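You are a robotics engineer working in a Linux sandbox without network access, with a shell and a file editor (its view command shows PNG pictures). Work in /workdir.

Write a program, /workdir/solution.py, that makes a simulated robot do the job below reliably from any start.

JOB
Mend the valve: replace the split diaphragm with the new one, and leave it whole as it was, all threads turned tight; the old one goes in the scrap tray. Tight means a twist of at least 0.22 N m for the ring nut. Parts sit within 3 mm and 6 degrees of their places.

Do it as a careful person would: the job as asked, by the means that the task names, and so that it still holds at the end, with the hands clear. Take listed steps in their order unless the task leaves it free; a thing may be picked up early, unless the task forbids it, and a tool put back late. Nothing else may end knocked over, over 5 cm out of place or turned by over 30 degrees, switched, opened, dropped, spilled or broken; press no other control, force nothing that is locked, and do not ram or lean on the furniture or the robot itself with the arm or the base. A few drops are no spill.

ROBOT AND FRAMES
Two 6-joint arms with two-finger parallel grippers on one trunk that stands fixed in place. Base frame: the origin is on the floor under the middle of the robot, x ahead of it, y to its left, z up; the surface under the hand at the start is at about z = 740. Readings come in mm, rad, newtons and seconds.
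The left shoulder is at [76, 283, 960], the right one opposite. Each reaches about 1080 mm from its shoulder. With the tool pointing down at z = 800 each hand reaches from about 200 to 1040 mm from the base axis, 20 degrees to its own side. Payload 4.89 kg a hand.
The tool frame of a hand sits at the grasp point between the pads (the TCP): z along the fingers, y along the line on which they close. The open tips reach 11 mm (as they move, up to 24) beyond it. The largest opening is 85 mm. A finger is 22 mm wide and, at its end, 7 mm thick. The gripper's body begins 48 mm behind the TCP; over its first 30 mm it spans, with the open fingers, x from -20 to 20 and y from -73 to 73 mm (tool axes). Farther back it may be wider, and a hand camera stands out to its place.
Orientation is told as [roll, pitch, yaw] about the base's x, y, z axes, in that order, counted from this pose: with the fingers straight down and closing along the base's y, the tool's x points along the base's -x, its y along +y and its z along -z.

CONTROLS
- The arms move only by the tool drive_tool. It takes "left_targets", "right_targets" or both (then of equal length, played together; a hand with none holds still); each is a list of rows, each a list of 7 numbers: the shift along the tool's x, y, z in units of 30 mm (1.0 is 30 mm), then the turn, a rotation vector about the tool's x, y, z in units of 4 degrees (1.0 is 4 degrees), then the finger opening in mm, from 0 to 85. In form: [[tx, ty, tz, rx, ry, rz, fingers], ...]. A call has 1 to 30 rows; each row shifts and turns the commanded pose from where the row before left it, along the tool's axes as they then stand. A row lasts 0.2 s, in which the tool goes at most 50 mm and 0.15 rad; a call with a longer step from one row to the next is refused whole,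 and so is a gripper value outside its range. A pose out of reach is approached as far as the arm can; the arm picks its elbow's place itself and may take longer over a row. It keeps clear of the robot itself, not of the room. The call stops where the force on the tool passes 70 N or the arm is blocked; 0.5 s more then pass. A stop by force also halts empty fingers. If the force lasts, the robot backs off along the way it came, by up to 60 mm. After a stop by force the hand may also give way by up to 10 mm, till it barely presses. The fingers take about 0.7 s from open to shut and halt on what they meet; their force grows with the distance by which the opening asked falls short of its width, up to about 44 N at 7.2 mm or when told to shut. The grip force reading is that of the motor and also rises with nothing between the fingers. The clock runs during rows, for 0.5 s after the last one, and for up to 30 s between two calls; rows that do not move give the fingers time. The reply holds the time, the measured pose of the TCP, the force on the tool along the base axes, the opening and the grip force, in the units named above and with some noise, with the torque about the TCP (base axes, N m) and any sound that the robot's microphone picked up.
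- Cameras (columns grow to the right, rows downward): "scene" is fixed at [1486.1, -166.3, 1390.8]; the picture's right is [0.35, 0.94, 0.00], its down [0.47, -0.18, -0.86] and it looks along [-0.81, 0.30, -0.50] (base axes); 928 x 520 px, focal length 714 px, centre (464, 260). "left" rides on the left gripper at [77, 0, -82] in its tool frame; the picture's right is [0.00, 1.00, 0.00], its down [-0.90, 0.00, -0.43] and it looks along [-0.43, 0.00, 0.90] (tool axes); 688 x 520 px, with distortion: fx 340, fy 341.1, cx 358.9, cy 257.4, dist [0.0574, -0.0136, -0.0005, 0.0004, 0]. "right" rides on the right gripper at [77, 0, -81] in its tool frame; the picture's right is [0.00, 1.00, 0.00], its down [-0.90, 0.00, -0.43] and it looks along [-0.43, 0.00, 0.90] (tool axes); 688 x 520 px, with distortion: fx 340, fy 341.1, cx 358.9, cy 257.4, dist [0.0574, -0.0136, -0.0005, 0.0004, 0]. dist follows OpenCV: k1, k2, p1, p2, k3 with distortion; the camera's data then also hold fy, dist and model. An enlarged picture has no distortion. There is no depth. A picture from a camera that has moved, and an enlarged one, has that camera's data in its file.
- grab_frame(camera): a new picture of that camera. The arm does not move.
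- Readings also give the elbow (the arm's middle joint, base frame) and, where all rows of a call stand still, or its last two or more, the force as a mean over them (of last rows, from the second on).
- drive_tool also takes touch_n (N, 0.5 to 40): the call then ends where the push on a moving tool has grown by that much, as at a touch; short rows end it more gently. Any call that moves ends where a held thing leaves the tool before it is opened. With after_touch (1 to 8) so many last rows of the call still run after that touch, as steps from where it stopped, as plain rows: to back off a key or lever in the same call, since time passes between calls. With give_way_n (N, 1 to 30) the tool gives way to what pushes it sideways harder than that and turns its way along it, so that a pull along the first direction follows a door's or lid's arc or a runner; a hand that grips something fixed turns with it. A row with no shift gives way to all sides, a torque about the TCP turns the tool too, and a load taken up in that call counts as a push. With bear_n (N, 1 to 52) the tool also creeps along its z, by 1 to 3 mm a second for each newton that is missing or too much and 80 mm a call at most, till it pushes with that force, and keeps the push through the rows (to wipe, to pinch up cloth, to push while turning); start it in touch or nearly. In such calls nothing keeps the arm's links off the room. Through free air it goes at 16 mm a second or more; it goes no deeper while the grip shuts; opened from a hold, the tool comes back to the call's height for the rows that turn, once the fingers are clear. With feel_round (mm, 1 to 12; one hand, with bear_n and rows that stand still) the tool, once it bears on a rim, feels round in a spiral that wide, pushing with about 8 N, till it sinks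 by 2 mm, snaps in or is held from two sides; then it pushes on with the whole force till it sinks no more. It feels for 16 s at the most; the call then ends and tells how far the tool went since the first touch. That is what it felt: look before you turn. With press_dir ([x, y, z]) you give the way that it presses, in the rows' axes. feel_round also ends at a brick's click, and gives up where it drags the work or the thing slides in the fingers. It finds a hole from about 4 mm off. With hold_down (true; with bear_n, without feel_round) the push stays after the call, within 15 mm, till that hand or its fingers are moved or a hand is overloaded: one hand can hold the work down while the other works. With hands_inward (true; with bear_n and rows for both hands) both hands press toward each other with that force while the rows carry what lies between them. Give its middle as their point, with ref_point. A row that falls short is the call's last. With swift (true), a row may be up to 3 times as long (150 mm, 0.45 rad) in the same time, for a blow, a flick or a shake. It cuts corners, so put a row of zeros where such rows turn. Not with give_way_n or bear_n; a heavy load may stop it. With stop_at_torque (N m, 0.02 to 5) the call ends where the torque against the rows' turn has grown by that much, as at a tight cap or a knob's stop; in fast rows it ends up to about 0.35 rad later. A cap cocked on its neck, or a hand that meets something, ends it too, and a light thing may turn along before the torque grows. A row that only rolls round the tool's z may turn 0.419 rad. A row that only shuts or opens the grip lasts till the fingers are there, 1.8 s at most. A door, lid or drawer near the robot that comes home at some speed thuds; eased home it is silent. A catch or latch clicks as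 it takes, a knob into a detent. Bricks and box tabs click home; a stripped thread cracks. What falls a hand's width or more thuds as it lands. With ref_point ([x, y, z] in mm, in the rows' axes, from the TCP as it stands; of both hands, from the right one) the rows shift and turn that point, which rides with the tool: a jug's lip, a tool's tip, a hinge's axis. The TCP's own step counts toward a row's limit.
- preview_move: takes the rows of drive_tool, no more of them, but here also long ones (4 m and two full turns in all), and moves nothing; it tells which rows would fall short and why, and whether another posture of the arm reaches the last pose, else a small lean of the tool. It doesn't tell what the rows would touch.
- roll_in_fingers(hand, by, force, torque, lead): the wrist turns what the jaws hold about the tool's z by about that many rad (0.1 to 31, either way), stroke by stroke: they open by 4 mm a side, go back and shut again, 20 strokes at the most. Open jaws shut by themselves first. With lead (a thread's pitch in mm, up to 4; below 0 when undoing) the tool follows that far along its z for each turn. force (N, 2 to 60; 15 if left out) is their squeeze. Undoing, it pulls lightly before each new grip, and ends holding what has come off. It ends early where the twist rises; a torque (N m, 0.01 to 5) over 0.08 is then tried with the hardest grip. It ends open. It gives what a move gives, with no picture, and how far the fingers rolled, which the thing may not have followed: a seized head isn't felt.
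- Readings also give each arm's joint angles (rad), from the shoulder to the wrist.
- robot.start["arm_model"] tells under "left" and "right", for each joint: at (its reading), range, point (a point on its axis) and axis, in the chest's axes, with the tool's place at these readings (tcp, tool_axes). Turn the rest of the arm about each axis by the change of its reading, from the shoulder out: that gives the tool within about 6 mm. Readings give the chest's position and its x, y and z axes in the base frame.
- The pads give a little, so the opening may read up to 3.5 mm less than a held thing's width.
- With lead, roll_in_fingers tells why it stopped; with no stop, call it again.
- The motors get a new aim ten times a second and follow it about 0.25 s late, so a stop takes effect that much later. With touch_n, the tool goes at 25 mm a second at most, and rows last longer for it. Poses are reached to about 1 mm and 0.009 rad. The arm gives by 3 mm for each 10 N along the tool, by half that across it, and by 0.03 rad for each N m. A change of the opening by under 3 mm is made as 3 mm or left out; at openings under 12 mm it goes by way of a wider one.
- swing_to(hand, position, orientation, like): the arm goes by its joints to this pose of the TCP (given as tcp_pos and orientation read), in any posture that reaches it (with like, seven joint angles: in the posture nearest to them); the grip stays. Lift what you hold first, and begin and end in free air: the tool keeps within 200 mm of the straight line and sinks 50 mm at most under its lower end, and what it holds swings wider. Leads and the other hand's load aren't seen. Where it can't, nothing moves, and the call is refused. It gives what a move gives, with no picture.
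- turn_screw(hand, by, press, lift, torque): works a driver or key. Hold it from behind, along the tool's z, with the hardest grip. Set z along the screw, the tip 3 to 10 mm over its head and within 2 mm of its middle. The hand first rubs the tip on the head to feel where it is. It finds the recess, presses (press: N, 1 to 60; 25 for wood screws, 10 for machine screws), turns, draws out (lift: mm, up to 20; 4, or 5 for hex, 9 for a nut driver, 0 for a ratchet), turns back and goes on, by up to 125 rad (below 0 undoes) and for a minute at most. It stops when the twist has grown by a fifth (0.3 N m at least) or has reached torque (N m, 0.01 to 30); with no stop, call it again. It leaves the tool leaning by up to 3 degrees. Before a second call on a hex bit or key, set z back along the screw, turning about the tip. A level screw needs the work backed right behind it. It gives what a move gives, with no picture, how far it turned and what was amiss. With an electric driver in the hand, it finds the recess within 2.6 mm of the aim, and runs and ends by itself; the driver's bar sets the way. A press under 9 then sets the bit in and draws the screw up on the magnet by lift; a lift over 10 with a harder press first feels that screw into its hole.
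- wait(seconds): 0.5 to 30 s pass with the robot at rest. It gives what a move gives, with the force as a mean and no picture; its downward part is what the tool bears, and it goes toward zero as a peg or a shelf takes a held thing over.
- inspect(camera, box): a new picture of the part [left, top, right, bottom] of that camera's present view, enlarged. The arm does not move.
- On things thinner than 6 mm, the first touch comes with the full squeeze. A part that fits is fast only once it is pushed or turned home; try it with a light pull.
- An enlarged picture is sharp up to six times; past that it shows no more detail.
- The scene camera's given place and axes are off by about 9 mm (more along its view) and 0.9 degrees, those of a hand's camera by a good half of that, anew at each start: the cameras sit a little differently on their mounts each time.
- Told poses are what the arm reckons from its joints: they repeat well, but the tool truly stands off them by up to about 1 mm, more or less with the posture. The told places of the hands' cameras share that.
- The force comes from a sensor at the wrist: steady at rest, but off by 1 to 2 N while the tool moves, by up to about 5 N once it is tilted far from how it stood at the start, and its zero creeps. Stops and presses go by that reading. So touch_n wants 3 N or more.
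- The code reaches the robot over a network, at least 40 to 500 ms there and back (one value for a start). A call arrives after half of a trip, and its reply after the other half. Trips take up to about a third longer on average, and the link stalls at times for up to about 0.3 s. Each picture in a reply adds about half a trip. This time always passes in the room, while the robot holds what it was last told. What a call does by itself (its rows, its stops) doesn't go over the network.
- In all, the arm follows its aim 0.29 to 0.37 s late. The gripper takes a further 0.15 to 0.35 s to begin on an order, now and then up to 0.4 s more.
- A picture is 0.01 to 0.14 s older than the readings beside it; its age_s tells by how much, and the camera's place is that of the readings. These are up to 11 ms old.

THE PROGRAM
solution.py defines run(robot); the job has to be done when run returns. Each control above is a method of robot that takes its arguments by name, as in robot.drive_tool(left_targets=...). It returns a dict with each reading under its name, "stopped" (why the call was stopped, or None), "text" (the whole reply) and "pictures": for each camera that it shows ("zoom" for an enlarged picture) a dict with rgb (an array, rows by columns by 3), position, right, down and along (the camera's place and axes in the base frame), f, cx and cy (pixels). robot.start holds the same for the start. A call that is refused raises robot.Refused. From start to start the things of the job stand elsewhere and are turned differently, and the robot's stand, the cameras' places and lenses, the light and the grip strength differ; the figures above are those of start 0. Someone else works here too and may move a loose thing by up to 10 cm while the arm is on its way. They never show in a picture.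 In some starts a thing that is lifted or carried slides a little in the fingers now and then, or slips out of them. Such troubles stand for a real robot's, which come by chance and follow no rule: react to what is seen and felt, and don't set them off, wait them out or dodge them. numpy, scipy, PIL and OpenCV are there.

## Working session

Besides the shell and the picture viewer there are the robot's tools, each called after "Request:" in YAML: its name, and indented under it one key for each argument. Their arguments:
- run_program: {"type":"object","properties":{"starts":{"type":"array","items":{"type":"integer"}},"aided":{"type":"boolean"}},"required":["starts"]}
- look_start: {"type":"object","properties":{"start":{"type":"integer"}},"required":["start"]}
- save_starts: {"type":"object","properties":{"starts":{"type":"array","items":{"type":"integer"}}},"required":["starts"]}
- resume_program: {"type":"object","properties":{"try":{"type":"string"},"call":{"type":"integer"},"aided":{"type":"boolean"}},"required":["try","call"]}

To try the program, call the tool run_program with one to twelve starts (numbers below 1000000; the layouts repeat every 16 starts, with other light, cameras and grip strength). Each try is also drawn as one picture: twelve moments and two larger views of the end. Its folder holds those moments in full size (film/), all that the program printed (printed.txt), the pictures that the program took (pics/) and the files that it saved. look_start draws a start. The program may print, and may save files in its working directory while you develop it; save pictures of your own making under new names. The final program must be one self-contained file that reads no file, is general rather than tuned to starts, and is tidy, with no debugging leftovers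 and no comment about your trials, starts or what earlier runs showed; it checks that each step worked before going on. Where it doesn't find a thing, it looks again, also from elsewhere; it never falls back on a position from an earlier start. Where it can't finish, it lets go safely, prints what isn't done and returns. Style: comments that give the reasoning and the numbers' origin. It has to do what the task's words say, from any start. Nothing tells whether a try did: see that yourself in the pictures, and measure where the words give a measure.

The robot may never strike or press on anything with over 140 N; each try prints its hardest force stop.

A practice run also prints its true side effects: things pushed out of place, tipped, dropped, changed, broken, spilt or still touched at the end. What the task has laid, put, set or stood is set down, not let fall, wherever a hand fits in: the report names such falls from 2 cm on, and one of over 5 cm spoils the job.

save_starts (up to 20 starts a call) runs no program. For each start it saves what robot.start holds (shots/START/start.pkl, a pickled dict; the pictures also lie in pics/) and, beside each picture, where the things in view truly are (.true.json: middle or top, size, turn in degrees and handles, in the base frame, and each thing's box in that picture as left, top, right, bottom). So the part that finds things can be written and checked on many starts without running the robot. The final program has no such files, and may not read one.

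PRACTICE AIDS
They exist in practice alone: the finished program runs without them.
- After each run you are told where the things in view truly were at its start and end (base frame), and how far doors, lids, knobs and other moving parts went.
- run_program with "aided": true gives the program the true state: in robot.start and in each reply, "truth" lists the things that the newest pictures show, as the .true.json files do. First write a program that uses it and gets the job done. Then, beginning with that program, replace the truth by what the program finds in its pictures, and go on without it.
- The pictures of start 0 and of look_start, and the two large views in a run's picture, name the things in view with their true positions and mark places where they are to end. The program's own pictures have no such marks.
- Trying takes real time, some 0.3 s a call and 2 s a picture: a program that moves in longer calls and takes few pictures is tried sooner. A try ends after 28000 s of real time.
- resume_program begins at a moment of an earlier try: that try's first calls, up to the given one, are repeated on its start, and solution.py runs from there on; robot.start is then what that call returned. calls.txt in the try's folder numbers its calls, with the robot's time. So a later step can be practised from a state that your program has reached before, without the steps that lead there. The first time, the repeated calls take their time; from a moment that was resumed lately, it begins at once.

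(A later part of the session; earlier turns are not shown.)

```bash
cd /workdir && cat dev/sum.sh; dev/sum.sh 030 170 | head -300
```

```text
#!/bin/bash
# sum.sh NNN : short report of the logs of a run
cd /workdir/runs; for d in $(ls -d $1_start* | sort -t t -k3 -n); do echo "== $d: $(tail -1 $d/log.txt) | $(tail -1 $d/printed.txt)"; grep -E "INJECT|SETBACK|WRONG|NOT conf|!!|\?\?|Traceback|not free|LOOSE|gauged|blocked" $d/log.txt | grep -v "ring nut moved.*80[0-9].0\]" | cut -c1-${2:-190}; done
== 030_start65: end 440 calls, cpu 129 rss 381 | The valve is mended.
    ?? #21 scrap tray off by 999: None y0 truth [671.0, 138.0, 751.0] y-31.0
    ?? #171 scrap tray off by 1: [670.9 137.1 739.3] y-30 truth [671.0, 138.0, 751.0] y-31.0
   #239 gauged [900.3 130.7 819.3] t0 truth [900, 130, 821] t1 [t0 s0.76 c0.69 sc35]
   #261 SETBACK it slipped out of the fingers at [ 730.1 -100.2  903. ] stopped in row 10 (left hand): the held thing left the tool; the commanded pose  astray=False
== 030_start67: end 414 calls, cpu 81 rss 351 | The valve is mended.
    ?? #21 scrap tray off by 999: None y0 truth [550.0, 74.0, 751.0] y-35.0
   #122 SETBACK it slipped out of the fingers at [719.4 139.5 850.1] stopped in row 17 (left hand): the held thing left the tool; the commanded pose  astray=False
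    ?? #187 leaflet off by 14: [712.4 322.6 740.5] y-1 truth [728.0, 418.0, 873.0] y-2.0
    ?? #189 leaflet off by 1: [724.9 322.6 740.5] y-2 truth [728.0, 418.0, 873.0] y-2.0
    ?? #189 scrap tray off by 3: [550.   76.9 740.5] y-34 truth [550.0, 74.0, 751.0] y-35.0
   #202 spot [550.   76.9 744.5] not free
== 030_start69: end 441 calls, cpu 152 rss 393 | The valve is mended.
    ?? #21 scrap tray off by 999: None y0 truth [646.0, 101.0, 751.0] y106.0
    ?? #218 leaflet off by 163: [978.6 198.2 739.7] y-8 truth [916.0, 437.0, 873.0] y5.0
    ?? #220 scrap tray off by 1: [647.2 100.3 739.7] y-76 truth [646.0, 101.0, 751.0] y106.0
    ?? #233 leaflet off by 4: [921.6 343.2 739.7] y5 truth [916.0, 437.0, 873.0] y5.0
== 030_start72: end 467 calls, cpu 110 rss 394 | The valve is mended.
    ?? #21 scrap tray off by 999: None y0 truth [573.0, -41.0, 751.0] y27.0
    ?? #170 scrap tray off by 2: [573.9 -38.8 739.6] y27 truth [573.0, -41.0, 751.0] y27.0
   #234 SETBACK it slipped out of the fingers at [700.2  91.1 873.2] stopped in row 8 (left hand): the held thing left the tool; the commanded pose i astray=False
   #337 gauged [850.1 130.1 820.6] t0 truth [850, 130, 821] t0 [t1 s0.69 c0.62 sc65]
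== 030_start73: end 417 calls, cpu 67 rss 348 | The valve is mended.
    ?? #21 scrap tray off by 999: None y0 truth [542.0, 165.0, 751.0] y-1.0
    ?? #173 scrap tray off by 1: [542.5 164.7 739.5] y-2 truth [542.0, 165.0, 751.0] y-1.0
    !! #251 guide tube moved [711.0, 130.0, 769.0] y0.0 -> [798.0, 102.0, 769.0] y0.0 t0
   #254 NOT confirmed guide tube None truth [798, 102, 769] t0 n=2 [t0 s0.00 c0.02 sc-50 | t180 s0.01 c0.02 sc-63]
== 030_start75: end 479 calls, cpu 189 rss 383 | The valve is mended.
    ?? #21 scrap tray off by 999: None y0 truth [608.0, 153.0, 751.0] y-27.0
   #125 SETBACK it slipped out of the fingers at [770.2  78.5 839. ] stopped in row 19 (left hand): the held thing left the tool; the commanded pose  astray=False
    ?? #262 scrap tray off by 1: [607.4 153.  740.3] y-28 truth [608.0, 153.0, 751.0] y-27.0
   #302 gauged [900.3 129.5 802.9] t0 truth [900, 130, 802] t0 [t0 s0.37 c0.50 sc3]
== 030_start77: end 396 calls, cpu 54 rss 357 | The valve is mended.
== 030_start79: end 395 calls, cpu 54 rss 341 | The valve is mended.
    ?? #21 scrap tray off by 999: None y0 truth [601.0, 69.0, 751.0] y-109.0
    ?? #170 scrap tray off by 19: [593.5  85.9 740.4] y-22 truth [601.0, 69.0, 751.0] y-109.0
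```

```bash
cd /workdir && cat src/10_parts.py src/15_hand.py
```

```text
"""Mends a solenoid valve: strips it, lays the split diaphragm in the scrap tray, and builds the valve up again in the
order that its leaflet shows: new diaphragm, plunger, guide tube, ring nut, coil, cap.

All these parts are round, so each is known by its half section, and is found by laying that over the edges and
colours in enlarged pictures from the hand. The job keeps a model of the whole bench and always takes the step that
follows from it. A part that falls or is moved therefore needs no plan of its own: it is looked for, stood up if need
be, and the work goes on.

Lengths are in mm, angles in rad and places in the base frame, unless a comment says otherwise.
"""

from collections import Counter, namedtuple
from functools import lru_cache
from itertools import islice, product

import cv2
import numpy as np
from scipy.spatial.transform import Rotation

# ---------- Shapes: the parts and the hand ----------

UP = np.array([0.0, 0.0, 1.0])


def unit(v):
    return v / np.maximum(np.linalg.norm(v, axis=-1, keepdims=True), 1e-9)


def turn(vector):
    return Rotation.from_rotvec(vector).as_matrix()


def frame_about(axis):
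    """A rotation matrix whose last column is the axis."""
    side = unit(np.cross([0.0, 1.0, 0.0] if abs(axis[1]) < 0.9 else [1.0, 0.0, 0.0], axis))
    return np.column_stack([side, np.cross(axis, side), axis])


class Shape:
    """A round thing, given by its half section: corners (radius, height over its foot) that run from the
    bottom outward, up and back. A third entry gives another paint to the face that begins there."""

    CELL = 0.125  # of the grid of distances that is worked out once for each shape
    BORDER = 12.0  # how far that grid reaches beyond the shape

    def __init__(self, paint, *corners):
        self.section = np.array([c[:2] for c in corners], float)
        self.paints = [c[2] if len(c) > 2 else paint for c in corners]
        self.radius, self.height = self.section.max(axis=0)
        size = (np.array([self.height + 2 * self.BORDER, self.radius + self.BORDER]) / self.CELL).astype(int)
        solid = np.zeros(size, np.uint8)
        cv2.fillPoly(solid, [np.round((self.section + [0, self.BORDER]) / self.CELL).astype(np.int32)], 1)
        outside, inside = (cv2.distanceTransform(m, cv2.DIST_L2, cv2.DIST_MASK_PRECISE) for m in (1 - solid, solid))
        self.field = (outside - inside) * self.CELL

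    def distance(self, radius, height):
        """Signed distance to the surface: from the grid near the shape, and straight on from the grid's border."""
        rows, columns = (height + self.BORDER) / self.CELL, radius / self.CELL
        row, column = np.clip(rows, 0, self.field.shape[0] - 1), np.minimum(columns, self.field.shape[1] - 1)
        beyond = np.hypot(rows - row, columns - column) * self.CELL
        return self.field[(row + 0.5).astype(int), (column + 0.5).astype(int)] + beyond

    def faces(self):
        """Each face of the section with its outward normal and paint."""
        for start, end, paint in zip(self.section, np.roll(self.section, -1, axis=0), self.paints):
            if start[0] > 0 or end[0] > 0:
                yield start, end, unit(np.array([end[1] - start[1], start[0] - end[0]])), paint


# The sections are measured from enlarged pictures of the parts. Faces deep inside a part have no paint to go by.
DIAPHRAGM = (0, 0), (15, 0), (16.2, 1.3), (16.2, 3.7), (6.9, 3.7), (6.9, 19.4), (3, 19.4), (3, 25.8), (1.8, 27), (0, 27)
OLD_DIAPHRAGM, NEW_DIAPHRAGM = Shape("brown", *DIAPHRAGM), Shape("blue", *DIAPHRAGM)
CAP = Shape("red", (6.6, 0), (13.8, 0), (13.8, 12.7), (12.6, 14), (0, 14), (0, 9.4), (5.3, 9.4), (5.3, 1.4))
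COIL = Shape("black", (12.1, 0), (18.8, 0), (18.8, 4, "yellow"), (18.8, 32), (18.8, 36), (12.1, 36),
             (10.9, 34.5, None), (10.9, 1.5))
NUT = Shape("grey", (23.3, 0), (26.2, 0), (26.2, 19), (11.4, 19), (11.4, 17.2, None), (21.8, 17.2, None), (21.8, 1.5))
TUBE = Shape("brass", (9.1, 0), (14.7, 0), (16.2, 1.4), (16.2, 5.5), (19.1, 5.5), (19.1, 9.4), (10.3, 9.4),
             (10.3, 47.4), (8.9, 48.8), (5, 48.8), (5, 56.6), (3.7, 57.8), (0, 57.8), (0, 45, None), (7.4, 45, None),
             (7.4, 1.7))
PLUNGER = Shape("steel", (4.9, 0), (7, 0), (7, 7.7), (7, 8.5), (7, 26.4), (5.4, 28), (0, 28), (0, 8, "black"),
                (3.5, 8, "black"), (3.5, 1.4))
# Nut, coil and cap together, as they show on the whole valve; and the housing's threaded neck.
STACK = Shape("grey", (0, 0), (26.2, 0), (26.2, 19), (18.8, 19, "black"), (18.8, 23, "yellow"), (18.8, 51, "black"),
              (18.8, 55, "black"), (13.8, 55, "red"), (13.8, 67.7, "red"), (12.6, 69, "red"), (0, 69))
NECK = Shape("white", (0, 0), (20.9, 0), (20.9, 15.8), (16.8, 15.8), (16.8, 6), (0, 6))


class Body:
    """A shape with a pose: the middle of its foot and the direction of its axis."""

    def __init__(self, shape, foot, axis=UP):
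        self.shape, self.foot, self.axis = shape, np.array(foot, float), np.array(axis, float)
        self.middle = self.at(shape.height / 2)
        self.tilt = np.arccos(np.clip(self.axis[2], -1, 1))
        self.top = self.middle[2] + abs(self.axis[2]) * shape.height / 2 + np.sin(self.tilt) * shape.radius

    @classmethod
    def about(cls, shape, middle, axis):
        return cls(shape, middle - axis * shape.height / 2, axis)

    def at(self, height):
        return self.foot + height * self.axis

    def moved(self, axes, shift):
        return Body(self.shape, axes @ self.foot + shift, axes @ self.axis)

    def distance(self, points):
        offsets = points - self.foot
        height = offsets @ self.axis
        radius = np.sqrt(np.maximum(np.einsum("...i,...i", offsets, offsets) - height ** 2, 0))
        return self.shape.distance(radius, height)

    def outline(self, eye, spacing):
        """Points and tangents on the lines that can show as edges: the rims, and the flanks as seen from eye."""
        frame = frame_about(self.axis)
        points, tangents = [], []
        for radius, height in self.shape.section[self.shape.section[:, 0] > 0]:
            angles = np.linspace(0, 2 * np.pi, max(8, int(2 * np.pi * radius / spacing)), endpoint=False)
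            cos, sin = np.cos(angles), np.sin(angles)
            points.append(np.column_stack([radius * cos, radius * sin, np.full_like(cos, height)]))
            tangents.append(np.column_stack([-sin, cos, 0 * cos]))
        x, y, _ = (eye - self.foot) @ frame
        for start, end, normal, _ in self.shape.faces():
            if normal[0] > 0.99 and np.hypot(x, y) > start[0]:
                heights = np.arange(start[1] + spacing / 2, end[1], spacing)
                for side in (-1, 1):
                    angle = np.arctan2(y, x) + side * np.arccos(start[0] / np.hypot(x, y))
                    points.append(np.outer(heights, UP) + start[0] * np.array([np.cos(angle), np.sin(angle), 0]))
                    tangents.append(np.tile(UP, (len(heights), 1)))
        return self.foot + np.vstack(points) @ frame.T, np.vstack(tangents) @ frame.T

    def skin(self, spacing):
        """Points spread evenly over the surface, with their normals and paints."""
        frame = frame_about(self.axis)
        points, normals, paints = [], [], []
        for start, end, normal, paint in self.shape.faces():
            length = np.linalg.norm(end - start)
            count = int(np.pi * (start[0] + end[0]) * length / spacing ** 2) + 1
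            radius, height = (start + np.outer((np.arange(count) + 0.5) / count, end - start)).T
            angles = 2.39996 * np.arange(count)  # the golden angle spreads them without a pattern
            cos, sin = np.cos(angles), np.sin(angles)
            points.append(np.column_stack([radius * cos, radius * sin, height]))
            normals.append(np.column_stack([normal[0] * cos, normal[0] * sin, np.full(count, normal[1])]))
            paints += [paint] * count
        return self.foot + np.vstack(points) @ frame.T, np.vstack(normals) @ frame.T, np.array(paints, object)

    def surface(self, spacing):
        """Points on the rims and the faces."""
        return np.vstack([self.outline(self.foot, spacing)[0], self.skin(spacing)[0]])


class Box:
    """A block from low to high in a frame of its own (origin, axes)."""

    def __init__(self, low, high, origin=(0, 0, 0), axes=np.eye(3)):
        self.half, self.axes = np.abs(np.subtract(high, low)) / 2, axes
        self.middle = origin + axes @ np.add(low, high) / 2
        self.top = self.middle[2] + np.abs(axes[2]) @ self.half

    def distance(self, points):
        beyond = np.abs((points - self.middle) @ self.axes) - self.half
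        return np.linalg.norm(np.maximum(beyond, 0), axis=-1) + np.minimum(beyond.max(axis=-1), 0)

    def surface(self, spacing):
        """Points on its faces, the corners among them."""
        ticks = [np.linspace(-1, 1, int(np.ceil(2 * h / spacing)) + 1) for h in np.maximum(self.half, 0.1)]
        lattice = np.stack(np.meshgrid(*ticks), axis=-1).reshape(-1, 3)
        return self.middle + (lattice[np.abs(lattice).max(axis=1) == 1] * self.half) @ self.axes.T


# Fine at first, for thin lips and walls, and on to beyond the length of the longest part.
RAY_STEPS = np.concatenate([np.arange(0.5, 4, 0.5), np.arange(4, 70, 1.5)])


def in_sight(points, eye, bodies):
    """Which points the eye sees, with these bodies in the way."""
    rays = points[:, None] + RAY_STEPS[:, None] * unit(eye - points)[:, None]
    seen = np.ones(len(points), bool)
    for body in bodies:
        seen[seen] = body.distance(rays[seen]).min(axis=1) > -0.3
    return seen


def tip_reach(opening):
    """How far the fingertips stand beyond the TCP: they swing on 57 mm links, from 11 mm open to 24 mm shut."""
    return 11 + 0.94 * (np.sqrt(57.1 ** 2 - (opening / 2 - 4.9) ** 2) - 43)


def finger_boxes(opening, origin=(0, 0, 0), axes=np.eye(3)):
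    """Both fingers in the tool frame: pad, back and links, measured from pictures of the gripper."""
    y, z = opening / 2, tip_reach(opening)
    blocks = [(11, y, y + 7, z - 37, z), (11, y + 7, y + 13.5, z - 37, z - 6), (14, y + 7, y + 21, z - 40, z - 28),
              (14, y + 4, y + 29, z - 56, z - 38), (19.5, y + 6, y + 20, -60, z - 40)]
    return [Box((-x, side * y0, z0), (x, side * y1, z1), origin, axes)
            for x, y0, y1, z0, z1 in blocks for side in (-1, 1)]


CAMERA = np.array([77.0, 0.0, -82.0])  # in the tool frame, as the task tells it
# The rest of the hand in the tool frame: palm with links, housing, camera with its bracket, and the box opposite.
HAND_BOXES = [Box((-20, -73, -100), (20, 73, -48)), Box((-38, -38, -200), (38, 38, -85)),
              Box((38, -24, -125), (97, 24, -81)), Box((-54, -18, -120), (-31, 18, -80))]


@lru_cache(maxsize=None)
def hand_points(opening):
    """Points all over the hand in the tool frame, densest on the fingers."""
    return np.vstack([box.surface(6) for box in finger_boxes(opening)] + [box.surface(14) for box in HAND_BOXES])
```

```bash
cd /workdir && cat src/20_see.py
```

```text
# ---------- Seeing ----------

# A paint's colour next to the table's, which cancels the light and the camera's cast: the logarithms of red over
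# green, blue over green and brightness, as (mean, spread), sampled from pictures of the parts.
PAINTS = {
    "table": ((0.0, 0.0, -0.1), (0.06, 0.06, 0.5)),
    "red": ((1.2, -0.22, -0.7), (0.32, 0.16, 0.8)),
    "yellow": ((0.3, -1.15, -0.5), (0.12, 0.32, 0.7)),
    "brass": ((0.35, -1.0, -0.7), (0.15, 0.32, 0.8)),
    "brown": ((0.38, -0.41, -0.9), (0.09, 0.11, 0.5)),
    "blue": ((-0.42, 0.42, -0.5), (0.18, 0.14, 0.7)),
    "grey": ((0.12, -0.11, -0.55), (0.05, 0.05, 0.45)),
    "black": ((0.14, -0.13, -1.1), (0.09, 0.09, 0.45)),
    "steel": ((0.15, -0.17, 0.0), (0.06, 0.07, 0.7)),
    "white": ((0.16, -0.21, 0.2), (0.08, 0.09, 0.4)),
}
FAINT_EDGE = 80  # a step of 8 % in colour: well over the grain, and about what a crease in one paint shows
UNSEEN = 0.25  # the vote of what is hidden or outside the picture: neither for nor against
HEADINGS = 8  # directions into which the coarse search sorts edges


class View:
    """A picture without distortion, with the camera's place. mount is what is known of the camera's error:
    a shift (mm) and a turn (rad) in its own axes."""

    def __init__(self, picture, mount, table_colour=None):
        self.rgb, self.table_colour = picture["rgb"], table_colour
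        self.usable = np.ones(self.rgb.shape[:2], np.uint8)
        self.focal = np.array([picture["f"], picture.get("fy", picture["f"])])
        self.centre = np.array([picture["cx"], picture["cy"]])
        if picture.get("dist") is not None:
            matrix = np.array([[self.focal[0], 0, self.centre[0]], [0, self.focal[1], self.centre[1]], [0, 0, 1]])
            lens = matrix, np.array(picture["dist"])
            self.rgb, self.usable = cv2.undistort(self.rgb, *lens), cv2.undistort(self.usable, *lens)
        self.usable = cv2.erode(self.usable, np.ones((7, 7), np.uint8), borderValue=0)
        told = np.column_stack([picture["right"], picture["down"], picture["along"]])
        self.told = np.array(picture["position"], float), Rotation.from_matrix(told).as_matrix()
        self.correct(mount)
        self.expect([])

    def expect(self, things):
        """Marks where things show that aren't looked for."""
        self.known, self._maps = cv2.dilate(self.covered_by(things), np.ones((5, 5))), {}

    def correct(self, mount):
        self.eye = self.told[0] + self.told[1] @ mount[:3]
        self.axes = self.told[1] @ turn(mount[3:])

    def project(self, points):
        local = (points - self.eye) @ self.axes
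        return local[..., :2] / np.maximum(local[..., 2:], 5.0) * self.focal + self.centre

    def scale(self, point):
        """Pixels per mm at a point."""
        return self.focal[0] / max((point - self.eye) @ self.axes[:, 2], 50.0)

    def cast(self, pixels, z):
        """Where the rays through these pixels meet the level z."""
        flat = (np.asarray(pixels, float) - self.centre) / self.focal
        rays = np.concatenate([flat, np.ones_like(flat[..., :1])], axis=-1) @ self.axes.T
        return self.eye + rays * (z - self.eye[2]) / np.minimum(rays[..., 2:], -1e-6)

    def index(self, pixels):
        """Rows and columns of these pixels; those outside land on the border, which is never usable."""
        height, width = self.usable.shape
        return (np.clip(pixels[..., 1] + 0.5, 0, height - 1).astype(int),
                np.clip(pixels[..., 0] + 0.5, 0, width - 1).astype(int))

    def shows(self, pixels):
        return self.usable[self.index(pixels)] > 0

    def covered_by(self, things):
        """The pixels within the outlines of these boxes or bodies."""
        mask = np.zeros_like(self.usable)
        for thing in things:
            cv2.fillConvexPoly(mask, cv2.convexHull(np.rint(self.project(thing.surface(15))).astype(np.int32)), 1)
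        return mask

    def colour_at(self, points):
        pixels = self.project(points)
        return np.median(self.rgb[self.index(pixels[self.shows(pixels)])], axis=0)

    def paint(self, name):
        """For each pixel, how well it matches the paint, from 0 to 1; half of that where a known thing shows."""
        if "tint" not in self._maps:
            soft = cv2.GaussianBlur(self.rgb.astype(np.float32), (0, 0), 1.2)
            red, green, blue = cv2.split(np.log((soft + 8) / np.float32(self.table_colour + 8)))
            self._maps["tint"] = np.dstack([red - green, blue - green, (red + green + blue) / 3])
        if name not in self._maps:
            mean, spread = np.float32(PAINTS[name])
            match = np.exp(-0.25 * (((self._maps["tint"] - mean) / spread) ** 2).sum(axis=2))
            self._maps[name] = match * self.usable / (1 + self.known)
        return self._maps[name]

    def slopes(self, blur):
        """The colour's change along columns and rows, in thousandths and scaled so that a step reads the same at
        any blur. Logarithms make an edge in the shade count like one in the light."""
        blur = min((1, 1.6, 2.4, 3.6), key=lambda level: abs(level - blur))
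        if blur not in self._maps:
            soft = cv2.GaussianBlur(np.log(self.rgb.astype(np.float32) + 25), (0, 0), blur)
            self._maps[blur] = [np.int16(cv2.Sobel(soft, -1, *d, scale=2500 * blur / 8)) for d in ((1, 0), (0, 1))]
        return self._maps[blur]

    def edge_maps(self, slack):
        """For each heading and pixel, whether an edge of that heading passes within slack pixels, in per cent."""
        key = ("edges", max(1, round(slack)))
        if key not in self._maps:
            dx, dy = map(np.float32, self.slopes(min(slack / 3, 1.6)))
            disc = cv2.getStructuringElement(cv2.MORPH_ELLIPSE, (key[1] | 1,) * 2)
            maps = []
            for angle in np.arange(HEADINGS) * np.pi / HEADINGS:
                votes = edge_vote(step_across(dx, dy, float(np.cos(angle)), float(np.sin(angle))) / 2)
                votes = cv2.GaussianBlur(cv2.dilate(votes, disc), (0, 0), key[1] / 3)
                maps.append(np.uint8(100 * np.where(self.usable, votes, np.float32(UNSEEN)) + 0.5))
            self._maps[key] = np.array(maps)
        return self._maps[key]

    def normals(self, points, tangents):
        along = unit(self.project(points + 0.1 * tangents) - self.project(points))
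        return np.column_stack([along[:, 1], -along[:, 0]])

    def edges_of(self, body, others, spacing):
        """The body's visible edge points and their tangents; where edges coincide in the picture, one is kept."""
        points, tangents = body.outline(self.eye, spacing)
        seen = np.flatnonzero(in_sight(points, self.eye, [body, *others]))
        cells = np.floor(self.project(points[seen]) / (0.6 * spacing * self.scale(body.middle)))
        seen = seen[np.unique(cells @ [1, 1e4], return_index=True)[1]]
        return points[seen], tangents[seen]

    def faces_of(self, body, others, spacing):
        """Points on the body's visible faces, by paint."""
        points, normals, paints = body.skin(spacing)
        seen = (unit(self.eye - points) * normals).sum(axis=1) > 0.45
        seen[seen] = in_sight(points[seen], self.eye, [body, *others])
        return {paint: points[seen & (paints == paint)] for paint in set(paints[seen]) - {None}}

    def likeness(self, edges, faces, shifts, slack):
        """How well edges (points, tangents) and painted faces show in the picture under each of the shifts."""
        middle = np.median(shifts, axis=0)
        normals = self.normals(edges[0] + middle, edges[1])
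        headings = np.rint(np.arctan2(normals[:, 1], normals[:, 0]) / np.pi * HEADINGS).astype(int) % HEADINGS
        maps = self.edge_maps(slack * self.scale(middle + edges[0].mean(axis=0)))
        score = maps[(headings, *self.index(self.project(shifts[:, None] + edges[0])))].mean(axis=1) / 100
        count = sum(map(len, faces.values()))
        for paint, points in faces.items():
            score += 0.6 * self.paint(paint)[self.index(self.project(shifts[:, None] + points))].sum(axis=1) / count
        return score

    def patches(self, paint, z, area):
        """The middles, cast onto the level z, of the patches of a paint that have about this area (mm2), best first."""
        mask = cv2.morphologyEx(np.uint8(self.paint(paint) > 0.5), cv2.MORPH_CLOSE, np.ones((3, 3)))
        _, _, stats, middles = cv2.connectedComponentsWithStats(mask)
        places = self.cast(middles[1:], z)
        misfit = np.abs(np.log(stats[1:, cv2.CC_STAT_AREA] / np.array([self.scale(p) ** 2 for p in places]) / area))
        return [places[i] for i in np.argsort(misfit) if misfit[i] < 2]


def step_across(dx, dy, nx, ny):
    """The colour step across an edge with this normal; a step along it counts against it."""
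    across, along = dx * nx + dy * ny, dy * nx - dx * ny
    across, along = (np.sqrt(np.einsum("...i,...i", step, step)) for step in (across, along))
    return np.maximum(across - 1.5 * along, 0)


def edge_vote(step):
    return step ** 2 / (step ** 2 + FAINT_EDGE ** 2)


def edge_equations(view, body, others, reach):
    """Searches across each of the body's edges for the picture's, within about reach (mm). Returns how each edge
    point moves with the body's shift and turn and with the camera's, how far it should move, and its weight."""
    points, tangents = view.edges_of(body, others, 1.5)
    keep = view.shows(view.project(points))
    if keep.sum() < 5:
        return np.zeros((0, 12)), np.zeros(0), np.zeros(0)
    points, normals = points[keep], view.normals(points[keep], tangents[keep])
    scale = view.scale(body.middle)
    spread = max(reach * scale, 1.0)
    ticks, tick = np.linspace(-3 * spread, 3 * spread, 31, retstep=True)
    pixels = np.float32(view.project(points)[:, None] + ticks[:, None] * normals[:, None])
    dx, dy = (cv2.remap(slope, pixels, None, cv2.INTER_LINEAR) for slope in view.slopes(spread / 3))
    steps = step_across(dx, dy, normals[:, None, :1], normals[:, None, 1:])
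    before, here, after = steps[:, :-2], steps[:, 1:-1], steps[:, 2:]
    peak = (here > before) & (here >= after)
    offsets = ticks[1:-1] + peak * tick * 0.5 * (after - before) / np.maximum(2 * here - before - after, 1e-6)
    votes = peak * edge_vote(here) * np.exp(-0.5 * (offsets / spread) ** 2)
    best = np.arange(len(points)), votes.argmax(axis=1)
    local = (points - view.eye) @ view.axes
    pull = normals * view.focal / local[:, 2:]
    pull = np.column_stack([pull, -(pull * local[:, :2]).sum(axis=1) / local[:, 2]]) / scale
    world = pull @ view.axes.T
    rates = np.hstack([world, np.cross(points - body.middle, world), -pull, -np.cross(local, pull)])
    return rates, offsets[best] / scale, votes[best]


def solve_step(equations, columns, reach, spreads, so_far):
    """The least-squares step for these columns of the edge equations, given how far each may stray in all."""
    rates, offsets, weights = (np.concatenate(part) for part in zip(*equations))
    weighted = rates[:, columns].T * weights / (3 * reach) ** 2  # neighbouring points err together
    stiffness = 1 / np.square(spreads)
    return np.linalg.solve(weighted @ rates[:, columns] + np.diag(stiffness), weighted @ offsets - stiffness * so_far)


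class Match:
    """A body laid onto the edges in some views. shift (mm) and tilt (rad) tell how far the guess may be off.
    support is the share of its edges that show, colour how well its paints do, and score ranks rival poses."""

    def __init__(self, body, views, others, shift=(10, 10, 10), tilt=0.4):
        moved = np.zeros(6)
        for reach in (2, 1.5, 1.2, 1, 0.7, 0.5, 0.35, 0.35):
            equations = [edge_equations(view, body, others, reach) for view in views]
            step = solve_step(equations, slice(6), reach, [*shift, tilt, tilt, tilt], moved)
            moved += step
            body = Body.about(body.shape, body.middle + step[:3], turn(step[3:]) @ body.axis)
        votes = np.concatenate([weights for _, _, weights in equations])
        paints = [np.zeros(0)]
        for view in views:
            for paint, points in view.faces_of(body, others, 2.5).items():
                pixels = view.project(points)
                paints.append(view.paint(paint)[view.index(pixels[view.shows(pixels)])])
        paints = np.concatenate(paints)
        self.body = body
        self.support = votes.sum() / max(len(votes), 25 * len(views))
        self.colour = paints.sum() / max(len(paints), 5)
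        # A pose that explains more edges beats one that merely claims fewer.
        self.score = (votes - 0.3).sum() * (0.3 + self.colour)
        # In a close view a true pose shows well over half of its edges, and a chance one about a third.
        self.good = self.support > 0.47 and self.colour > 0.2
        self.likely = self.support > 0.33 and self.colour > 0.2


def grid(centre, radius, step):
    """Points of the plane within radius of a centre."""
    ticks = np.arange(-(radius // step), radius // step + 1) * step
    points = np.stack(np.meshgrid(ticks, ticks), axis=-1).reshape(-1, 2)
    return points[np.linalg.norm(points, axis=1) <= radius] + centre[:2]


def level_grid(centre, radius, step):
    """Points in space, level with a centre and within radius of it."""
    return np.insert(grid(centre, radius, step), 2, centre[2], axis=1)


def search(shape, views, places, axes, ground, slack, count):
    """The likeliest bodies with their middle over one of the places and one of the axes, resting on the ground
    (a function that gives the height under points)."""
    found = []
    spacing = max(shape.radius, shape.height / 2) / 4
    for axis in axes:
        body = Body.about(shape, np.zeros(3), axis)
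        hull = body.surface(1.5 * spacing)
        under = hull[:, :2] - 2 * unit(hull[:, :2])  # 2 mm slimmer, or what lies against a wall would land on top of it
        middles = np.column_stack([places, (ground(places[:, None] + under) - hull[:, 2]).max(axis=1)])
        body = Body.about(shape, np.median(middles, axis=0), axis)
        scores = sum(view.likeness(view.edges_of(body, (), spacing), view.faces_of(body, (), spacing),
                                   middles - body.middle, slack) for view in views)
        for _ in range(min(count, 3)):
            best = scores.argmax()
            found.append((scores[best], Body.about(shape, middles[best], axis)))
            scores[np.linalg.norm(places - places[best], axis=1) < 3 * slack] = 0
    return [body for _, body in sorted(found, key=lambda entry: -entry[0])[:count]]


def directions(tilts):
    """Unit vectors at these tilts (degrees) from upright, about 20 degrees apart all round."""
    return [np.array([np.sin(tilt) * np.cos(angle), np.sin(tilt) * np.sin(angle), np.cos(tilt)])
            for tilt in np.radians(tilts)
            for angle in np.linspace(0, 2 * np.pi, max(1, round(18 * np.sin(tilt))), endpoint=False)]


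def best_match(shape, views, places, axes, ground, others):
    """The pose that suits the views best: a coarse search, a finer one round each of its likeliest finds
    (either way up, since the ends of some parts look alike), and then the edge fit."""
    guesses = search(shape, views, places, axes, ground, 2.5, 14)
    if len(axes) == 1:
        guesses = search(shape, views, grid(guesses[0].middle, 4, 1), axes, ground, 1, 1)
        return Match(guesses[0], views, others, (5, 5, 1.5), 0.03)
    matches = []
    for guess in guesses + [Body.about(shape, g.middle, -g.axis) for g in guesses[:3]]:
        sides = frame_about(guess.axis)[:, :2]
        near = [unit(guess.axis + sides @ offset) for offset in grid(np.zeros(2), 0.21, 0.1)]
        guess, = search(shape, views, grid(guess.middle, 5, 1), near, ground, 1, 1)
        matches.append(Match(guess, views, others, (3, 3, 3), 0.1))
    return max(matches, key=lambda match: match.score)


def best_along(body, way, shifts, views, others, play):
    """The best match among these shifts of a body along one way, for a body that has play (mm) across it."""
    return max((Match(Body(body.shape, body.foot + shift * way, body.axis), views, others, (play, play, 3), 0.03 * play)
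                for shift in shifts), key=lambda match: match.score)


def best_beside(body, views, others):
    """The best match close round a lying body: highlights run beside the edges of bare metal, and can hold a fit."""
    guesses = (Body.about(body.shape, body.middle + shift * np.cross(body.axis, UP), turn(angle * UP) @ body.axis)
               for shift in (-1.5, 0, 1.5) for angle in (-0.1, 0, 0.1))
    return max((Match(guess, views, others, (1.5, 1.5, 3), 0.045) for guess in guesses), key=lambda match: match.score)


class Sketch:
    """A larger thing that stands flat on the table, known by one rectangle of it (corners in its own frame), the
    paint inside that, the boxes that it fills, and the yaws (degrees) that it may have."""

    def __init__(self, corners, paint, boxes, yaws):
        corners = np.array(corners, float)
        sides = np.roll(corners, -1, axis=0) - corners
        along = np.linspace(0.1, 0.9, 12)[:, None, None]
        self.points, self.tangents = (corners + along * sides).reshape(-1, 3), np.tile(unit(sides), (12, 1))
        self.faces = {paint: self.points + 3 * np.roll(self.tangents, -1, axis=0)}
        self.blocks, self.yaws = boxes, np.radians(yaws)
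        self.place, self.yaw = None, 0.0

    def boxes(self):
        axes = turn(self.yaw * UP)
        return [Box(-b.half, b.half, self.place + axes @ b.middle, axes @ b.axes) for b in self.blocks]

    def best(self, view, centre, radius, yaws, slack):
        """The best of a grid of places and yaws, as (score, place, yaw)."""
        places, found = level_grid(centre, radius, slack), []
        for yaw in yaws:
            axes = turn(yaw * UP)
            faces = {paint: points @ axes.T for paint, points in self.faces.items()}
            scores = view.likeness((self.points @ axes.T, self.tangents @ axes.T), faces, places, 1.5 * slack)
            shown = view.shows(view.project(places[:, None] + self.points @ axes.T)).mean(axis=1)
            scores += (0.75 - UNSEEN) * (1 - shown)  # the arm may hide a good part of it, which then scores middling
            scores -= 0.01 * np.linalg.norm(places - centre, axis=1) / radius  # where nothing shows, it stays put
            found.append((scores.max(), places[scores.argmax()], yaw))
        return max(found, key=lambda entry: entry[0])

    def near(self, view, place, yaw, slack):
        """The best pose within six times slack (mm) of this one."""
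        spread = 3 * slack / np.linalg.norm(self.points[:, :2], axis=1).max()
        return self.best(view, place, 6 * slack, yaw + spread * np.array([0, -1, 1, -2, 2, -3, 3]) / 3, slack)

    def watch(self, view, leads, radius, slack):
        """Looks for it round the leads, and takes the new pose if that shows clearly, and better than the old.
        A full view scores about 1.3: up to 1 for its edges and 0.6 for its paint."""
        old = 0 if self.place is None else self.near(view, self.place, self.yaw, slack)[0]
        rough = [self.best(view, lead, radius, self.yaws, 3 * slack) for lead in leads]
        fine = [self.near(view, *entry[1:], slack) for entry in sorted(rough, key=lambda entry: -entry[0])[:6]]
        score, place, yaw = max(fine, key=lambda entry: entry[0], default=(0, None, None))
        if score > max(0.9, old + 0.12):
            self.place, self.yaw = place, yaw

    def sharpen(self, view):
        """Corrects its pose from a closer view, which may show only a part of it."""
        if self.place is not None:
            score, place, yaw = self.near(view, self.place, self.yaw, 2.5)
            if score > 0.8:
                _, self.place, self.yaw = self.near(view, place, yaw, 1)


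def leaflet_sketch():
    """An A3 sheet (420 by 297 mm) on a card stand. It faces its own -y and leans back from its lower edge."""
    lean = np.radians(26.5)
    back, top = 297 * np.sin(lean), 297 * np.cos(lean)
    # The space under its overhang counts as filled, and each end, which few views show well, gets 12 mm more.
    boxes = [Box((-222, 0, 0), (222, 6, 297), axes=turn([-lean, 0, 0])), Box((-222, 0, 0), (222, back, 5)),
             Box((-222, back, 0), (222, 195, top))]
    sketch = Sketch([(-210, 0, 0), (210, 0, 0), (210, back, top), (-210, back, top)], "white", boxes, range(-66, 67, 3))
    # The table that shows in front of it and beside it tells its edges from the lines that are printed on it.
    beside = [np.linspace((x, 0, 0), (x, back / 3, top / 3), 8) for x in (-216, 216)]
    sketch.faces["table"] = np.vstack([np.linspace((-200, -4, 0), (200, -4, 0), 24), *beside])
    return sketch


def tray_sketch():
    """The scrap tray: 110 by 85 mm and 22 high, with a floor of 4 mm and walls of 3."""
    walls = [Box((52 * s, -42.5, 0), (55 * s, 42.5, 22)) for s in (-1, 1)]
    walls += [Box((-55, 39.5 * s, 0), (55, 42.5 * s, 22)) for s in (-1, 1)]
    return Sketch([(-55, -42.5, 22), (55, -42.5, 22), (55, 42.5, 22), (-55, 42.5, 22)], "red",
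                  [Box((-55, -42.5, 0), (55, 42.5, 4)), *walls], range(-90, 90, 8))


def base_sketch():
    """The valve's plate and housing about its axis, with the inlet and the hose barb as one bar through it."""
    boxes = [Box((-70, -42, 0), (70, 42, 3)), Box((-32, -23, 0), (32, 23, 42)), Box((-62, -10, 12), (62, 10, 32))]
    return Sketch([(-70, -42, 3), (70, -42, 3), (70, 42, 3), (-70, 42, 3)], "steel", boxes, range(-90, 90, 2))
```

```bash
cd /workdir && cat src/30_arm.py
```

```text
# ---------- Moving the arm ----------

class Setback(Exception):
    """A step didn't work out. The job looks again and carries on from what it then sees."""


class Slipped(Setback):
    """The held part has left the fingers."""


def make_pose(place, yaw=0.0, lean=0.0):
    """A pose of the tool: place of the TCP, yaw, and lean about the line on which the fingers close, which stays
    level. A lean above zero lifts the camera."""
    return np.array([*place, yaw, lean], float)


def raised(pose, by):
    return pose + [0, 0, by, 0, 0]


def tool_axes(pose):
    (cy, cl), (sy, sl) = np.cos(pose[3:]), np.sin(pose[3:])
    return np.array([[-cy * cl, -sy, -cy * sl], [-sy * cl, cy, -sy * sl], [sl, 0, -cl]])


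def wrapped(angle):
    return (angle + np.pi) % (2 * np.pi) - np.pi


def steps_between(start, end, shift, twist):
    """Poses from start (left out) to end, at most shift mm and twist rad apart."""
    count = max(np.linalg.norm(end[:3] - start[:3]) / shift, np.linalg.norm(end[3:] - start[3:]) / twist)
    return list(np.linspace(start, end, int(np.ceil(count - 0.05)) + 1)[1:])


class Links:
    """Where the arm's links are for a pose of the tool, in closed form, with the lengths from its model."""

    RADIUS = 40  # of the forearm and the wrist's housings

    def __init__(self, start, side):
        model, chest = start["arm_model"][side], np.array(start["chest position"])
        point, axis, tcp = np.array(model["point"]) + chest, np.array(model["axis"]), np.array(model["tcp"]) + chest
        wrist = point[5] + ((point[6] - point[5]) @ axis[5]) * axis[5]
        self.shoulder = point[0]
        self.upper, self.fore = (np.linalg.norm(np.cross(point[b] - point[a], axis[1])) for a, b in ((1, 3), (3, 4)))
        self.aside = (point[0] - wrist) @ axis[1]
        self.wrist, self.tool = np.linalg.norm(wrist - point[5]), np.linalg.norm(tcp - wrist)
        self.roll_range = model["range"][6][1]

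    def facing(self, pose):
        x, y, _ = pose[:3] - self.tool * tool_axes(pose)[:, 2] - self.shoulder
        return np.arctan2(y, x) + np.arcsin(np.clip(self.aside / np.hypot(x, y), -1, 1))

    def points(self, pose):
        """Points along the forearm and the wrist, or None where the pose is out of reach."""
        facing, (_, across, along) = self.facing(pose), tool_axes(pose).T
        normal = np.array([-np.sin(facing), np.cos(facing), 0])
        link = unit(np.cross(along, normal))
        roll = np.arctan2(-across @ link, across @ np.cross(link, along))
        wrist = pose[:3] - self.tool * along
        knuckle = wrist - self.wrist * link
        end = knuckle + self.aside * normal
        span = np.linalg.norm(end - self.shoulder)
        # 6 mm short of the stretched arm, where it still follows well, and 0.15 rad short of the wrist's stop.
        rolled = max(abs(roll), abs(pose[3] - facing))
        if not 250 < span < self.upper + self.fore - 6 or rolled > self.roll_range - 0.15:
            return None
        way = (end - self.shoulder) / span
        out = (self.upper ** 2 - self.fore ** 2 + span ** 2) / (2 * span)
        elbow = self.shoulder + out * way + np.sqrt(self.upper ** 2 - out ** 2) * np.cross(way, normal)
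        corners = [elbow, end, end + 20 * normal, knuckle, wrist, wrist - 15 * along, wrist + 60 * along]
        return np.vstack([np.linspace(a, b, 8) for a, b in zip(corners, corners[1:])])

    def reaches(self, pose):
        return self.points(pose) is not None


GIVE = 0.8  # mm for each newton: how far the stretched arm lags behind its command when it pushes or pulls


class Arm:
    """Turns poses into the rows of drive_tool. Rows are steps from the commanded pose, which the robot doesn't tell,
    so the arm reckons it (aim) and takes the measured pose for it wherever the two are known to agree."""

    def __init__(self, robot, side):
        self.robot, self.side, self.links = robot, side, Links(robot.start, side)
        self.opening, self.load = 85.0, None  # load: the held body in the tool frame
        self.read(robot.start, sync=True)

    def read(self, reply, sync=False):
        self.stopped = reply["stopped"]
        self.place = np.array(reply[self.side + "_tcp_pos"], float)
        self.axes = Rotation.from_euler("xyz", reply[self.side + "_orientation"]).as_matrix() @ np.diag([-1, 1, -1])
        self.width, self.twist = reply[self.side + "_grip_width"], reply[self.side + "_wrist_torque"][2]
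        # A pose out of reach isn't reported as a stop, but it leaves the command where the hand is.
        give = GIVE * np.linalg.norm(reply[self.side + "_ft_force"])
        self.astray = not sync and np.linalg.norm(self.place - self.aim[0]) > 5 + give
        if sync or self.stopped or self.astray:
            self.aim = self.place, self.axes
        if self.load is not None and (self.width < 2 or "left the tool" in (self.stopped or "")):
            self.load = None
            raise Slipped("it slipped out of the fingers")

    @property
    def pose(self):
        place, axes = self.aim
        pose = make_pose(place, np.arctan2(-axes[0, 1], axes[1, 1]), np.arctan2(axes[2, 0], -axes[2, 2]))
        facing = self.links.facing(pose)
        pose[3] = facing + wrapped(pose[3] - facing)
        return pose

    def held(self):
        return self.load.moved(self.axes, self.place)

    def drive(self, poses, **options):
        """One row for each pose. Tells whether all of them ran."""
        for first in range(0, len(poses), 30):
            rows = []
            for pose in poses[first:first + 30]:
                (place, axes), self.aim = self.aim, (pose[:3], tool_axes(pose))
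                twist = Rotation.from_matrix(axes.T @ self.aim[1]).as_rotvec(degrees=True)
                rows.append([float(v) for v in (*(pose[:3] - place) @ axes / 30, *twist / 4, self.opening)])
            self.read(self.robot.drive_tool(**{self.side + "_targets": rows}, **options))
            if self.stopped or self.astray:
                return False
        return True

    def move(self, *path):
        """Through free air; gently with a load. The arm only corrects errors of over a millimetre, so the last 3 mm
        are two short rows downward, after which it stands within half a millimetre of its command."""
        shift, twist = (40, 0.13) if self.load is None else (16, 0.09)
        poses, goal = [self.pose], path[-1]
        for pose in [*path[:-1], raised(goal, 3)]:
            leg = steps_between(poses[-1], pose, shift, twist)
            poses += leg + leg[-1:] * 2  # the arm lags by two rows, and would cut the corner
        if not self.drive(poses[1:] + [raised(goal, 1.5), goal]):
            raise Setback("the hand was stopped on its way")
        self.aim = self.place, self.axes

    def settle(self, pose):
        """Corrects what is left of the way to a pose that has to be met closely."""
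        for _ in range(3):
            if np.linalg.norm(self.place[:2] - pose[:2]) > 0.3 or np.abs(self.pose - pose)[3:].max() > 0.004:
                self.move(pose)

    def feel_to(self, goal, force, row=1.5):
        """Goes toward the goal until it meets this force. Tells whether it did. A stop takes 0.25 s, so the length
        of a row sets how far the force overshoots: by about 3 N for each mm."""
        return not self.drive(steps_between(self.pose, goal, row, 0.05) + [goal], touch_n=force)

    def touch_down(self, goal, force, row=1.5):
        """As feel_to, but since the force reading wanders, a touch counts only if it comes again at the same place."""
        last = None
        while self.feel_to(goal, force, row):
            if last is not None and last - self.place[2] < 0.7:
                return True
            last = self.place[2]
        return False

    def feel_round(self):
        """Circles a held part on the rim that it has met, till it sinks in."""
        rows = {self.side + "_targets": [[0] * 6 + [self.opening]] * 5}
        self.read(self.robot.drive_tool(**rows, bear_n=12, feel_round=3), sync=True)

    def set_fingers(self, opening):
        self.opening = float(min(opening, 85))
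        if opening > 0:
            self.load = None
        self.read(self.robot.drive_tool(**{self.side + "_targets": [[0] * 6 + [self.opening]] * 2}))

    def roll(self, **options):
        """Turns what is between the fingers, stroke by stroke. Tells why that ended, if not for want of strokes."""
        self.load = None
        self.read(self.robot.roll_in_fingers(hand=self.side, force=30, **options), sync=True)
        return self.stopped or ""

    def turn_on(self, twist, zero):
        """Turns what it grips clockwise in steps of 2.5 degrees till it bears this twist, and tells whether it does.
        On a tight thread single readings scatter by half their value, so it takes the mean of the last four."""
        readings = []
        for _ in range(16):
            self.drive(steps_between(self.pose, self.pose - [0, 0, 0, np.radians(2.5), 0], 1, np.radians(0.5)))
            readings.append(self.twist - zero)
            if sum(readings[-4:]) / 4 >= twist:
                return True
        return False
```

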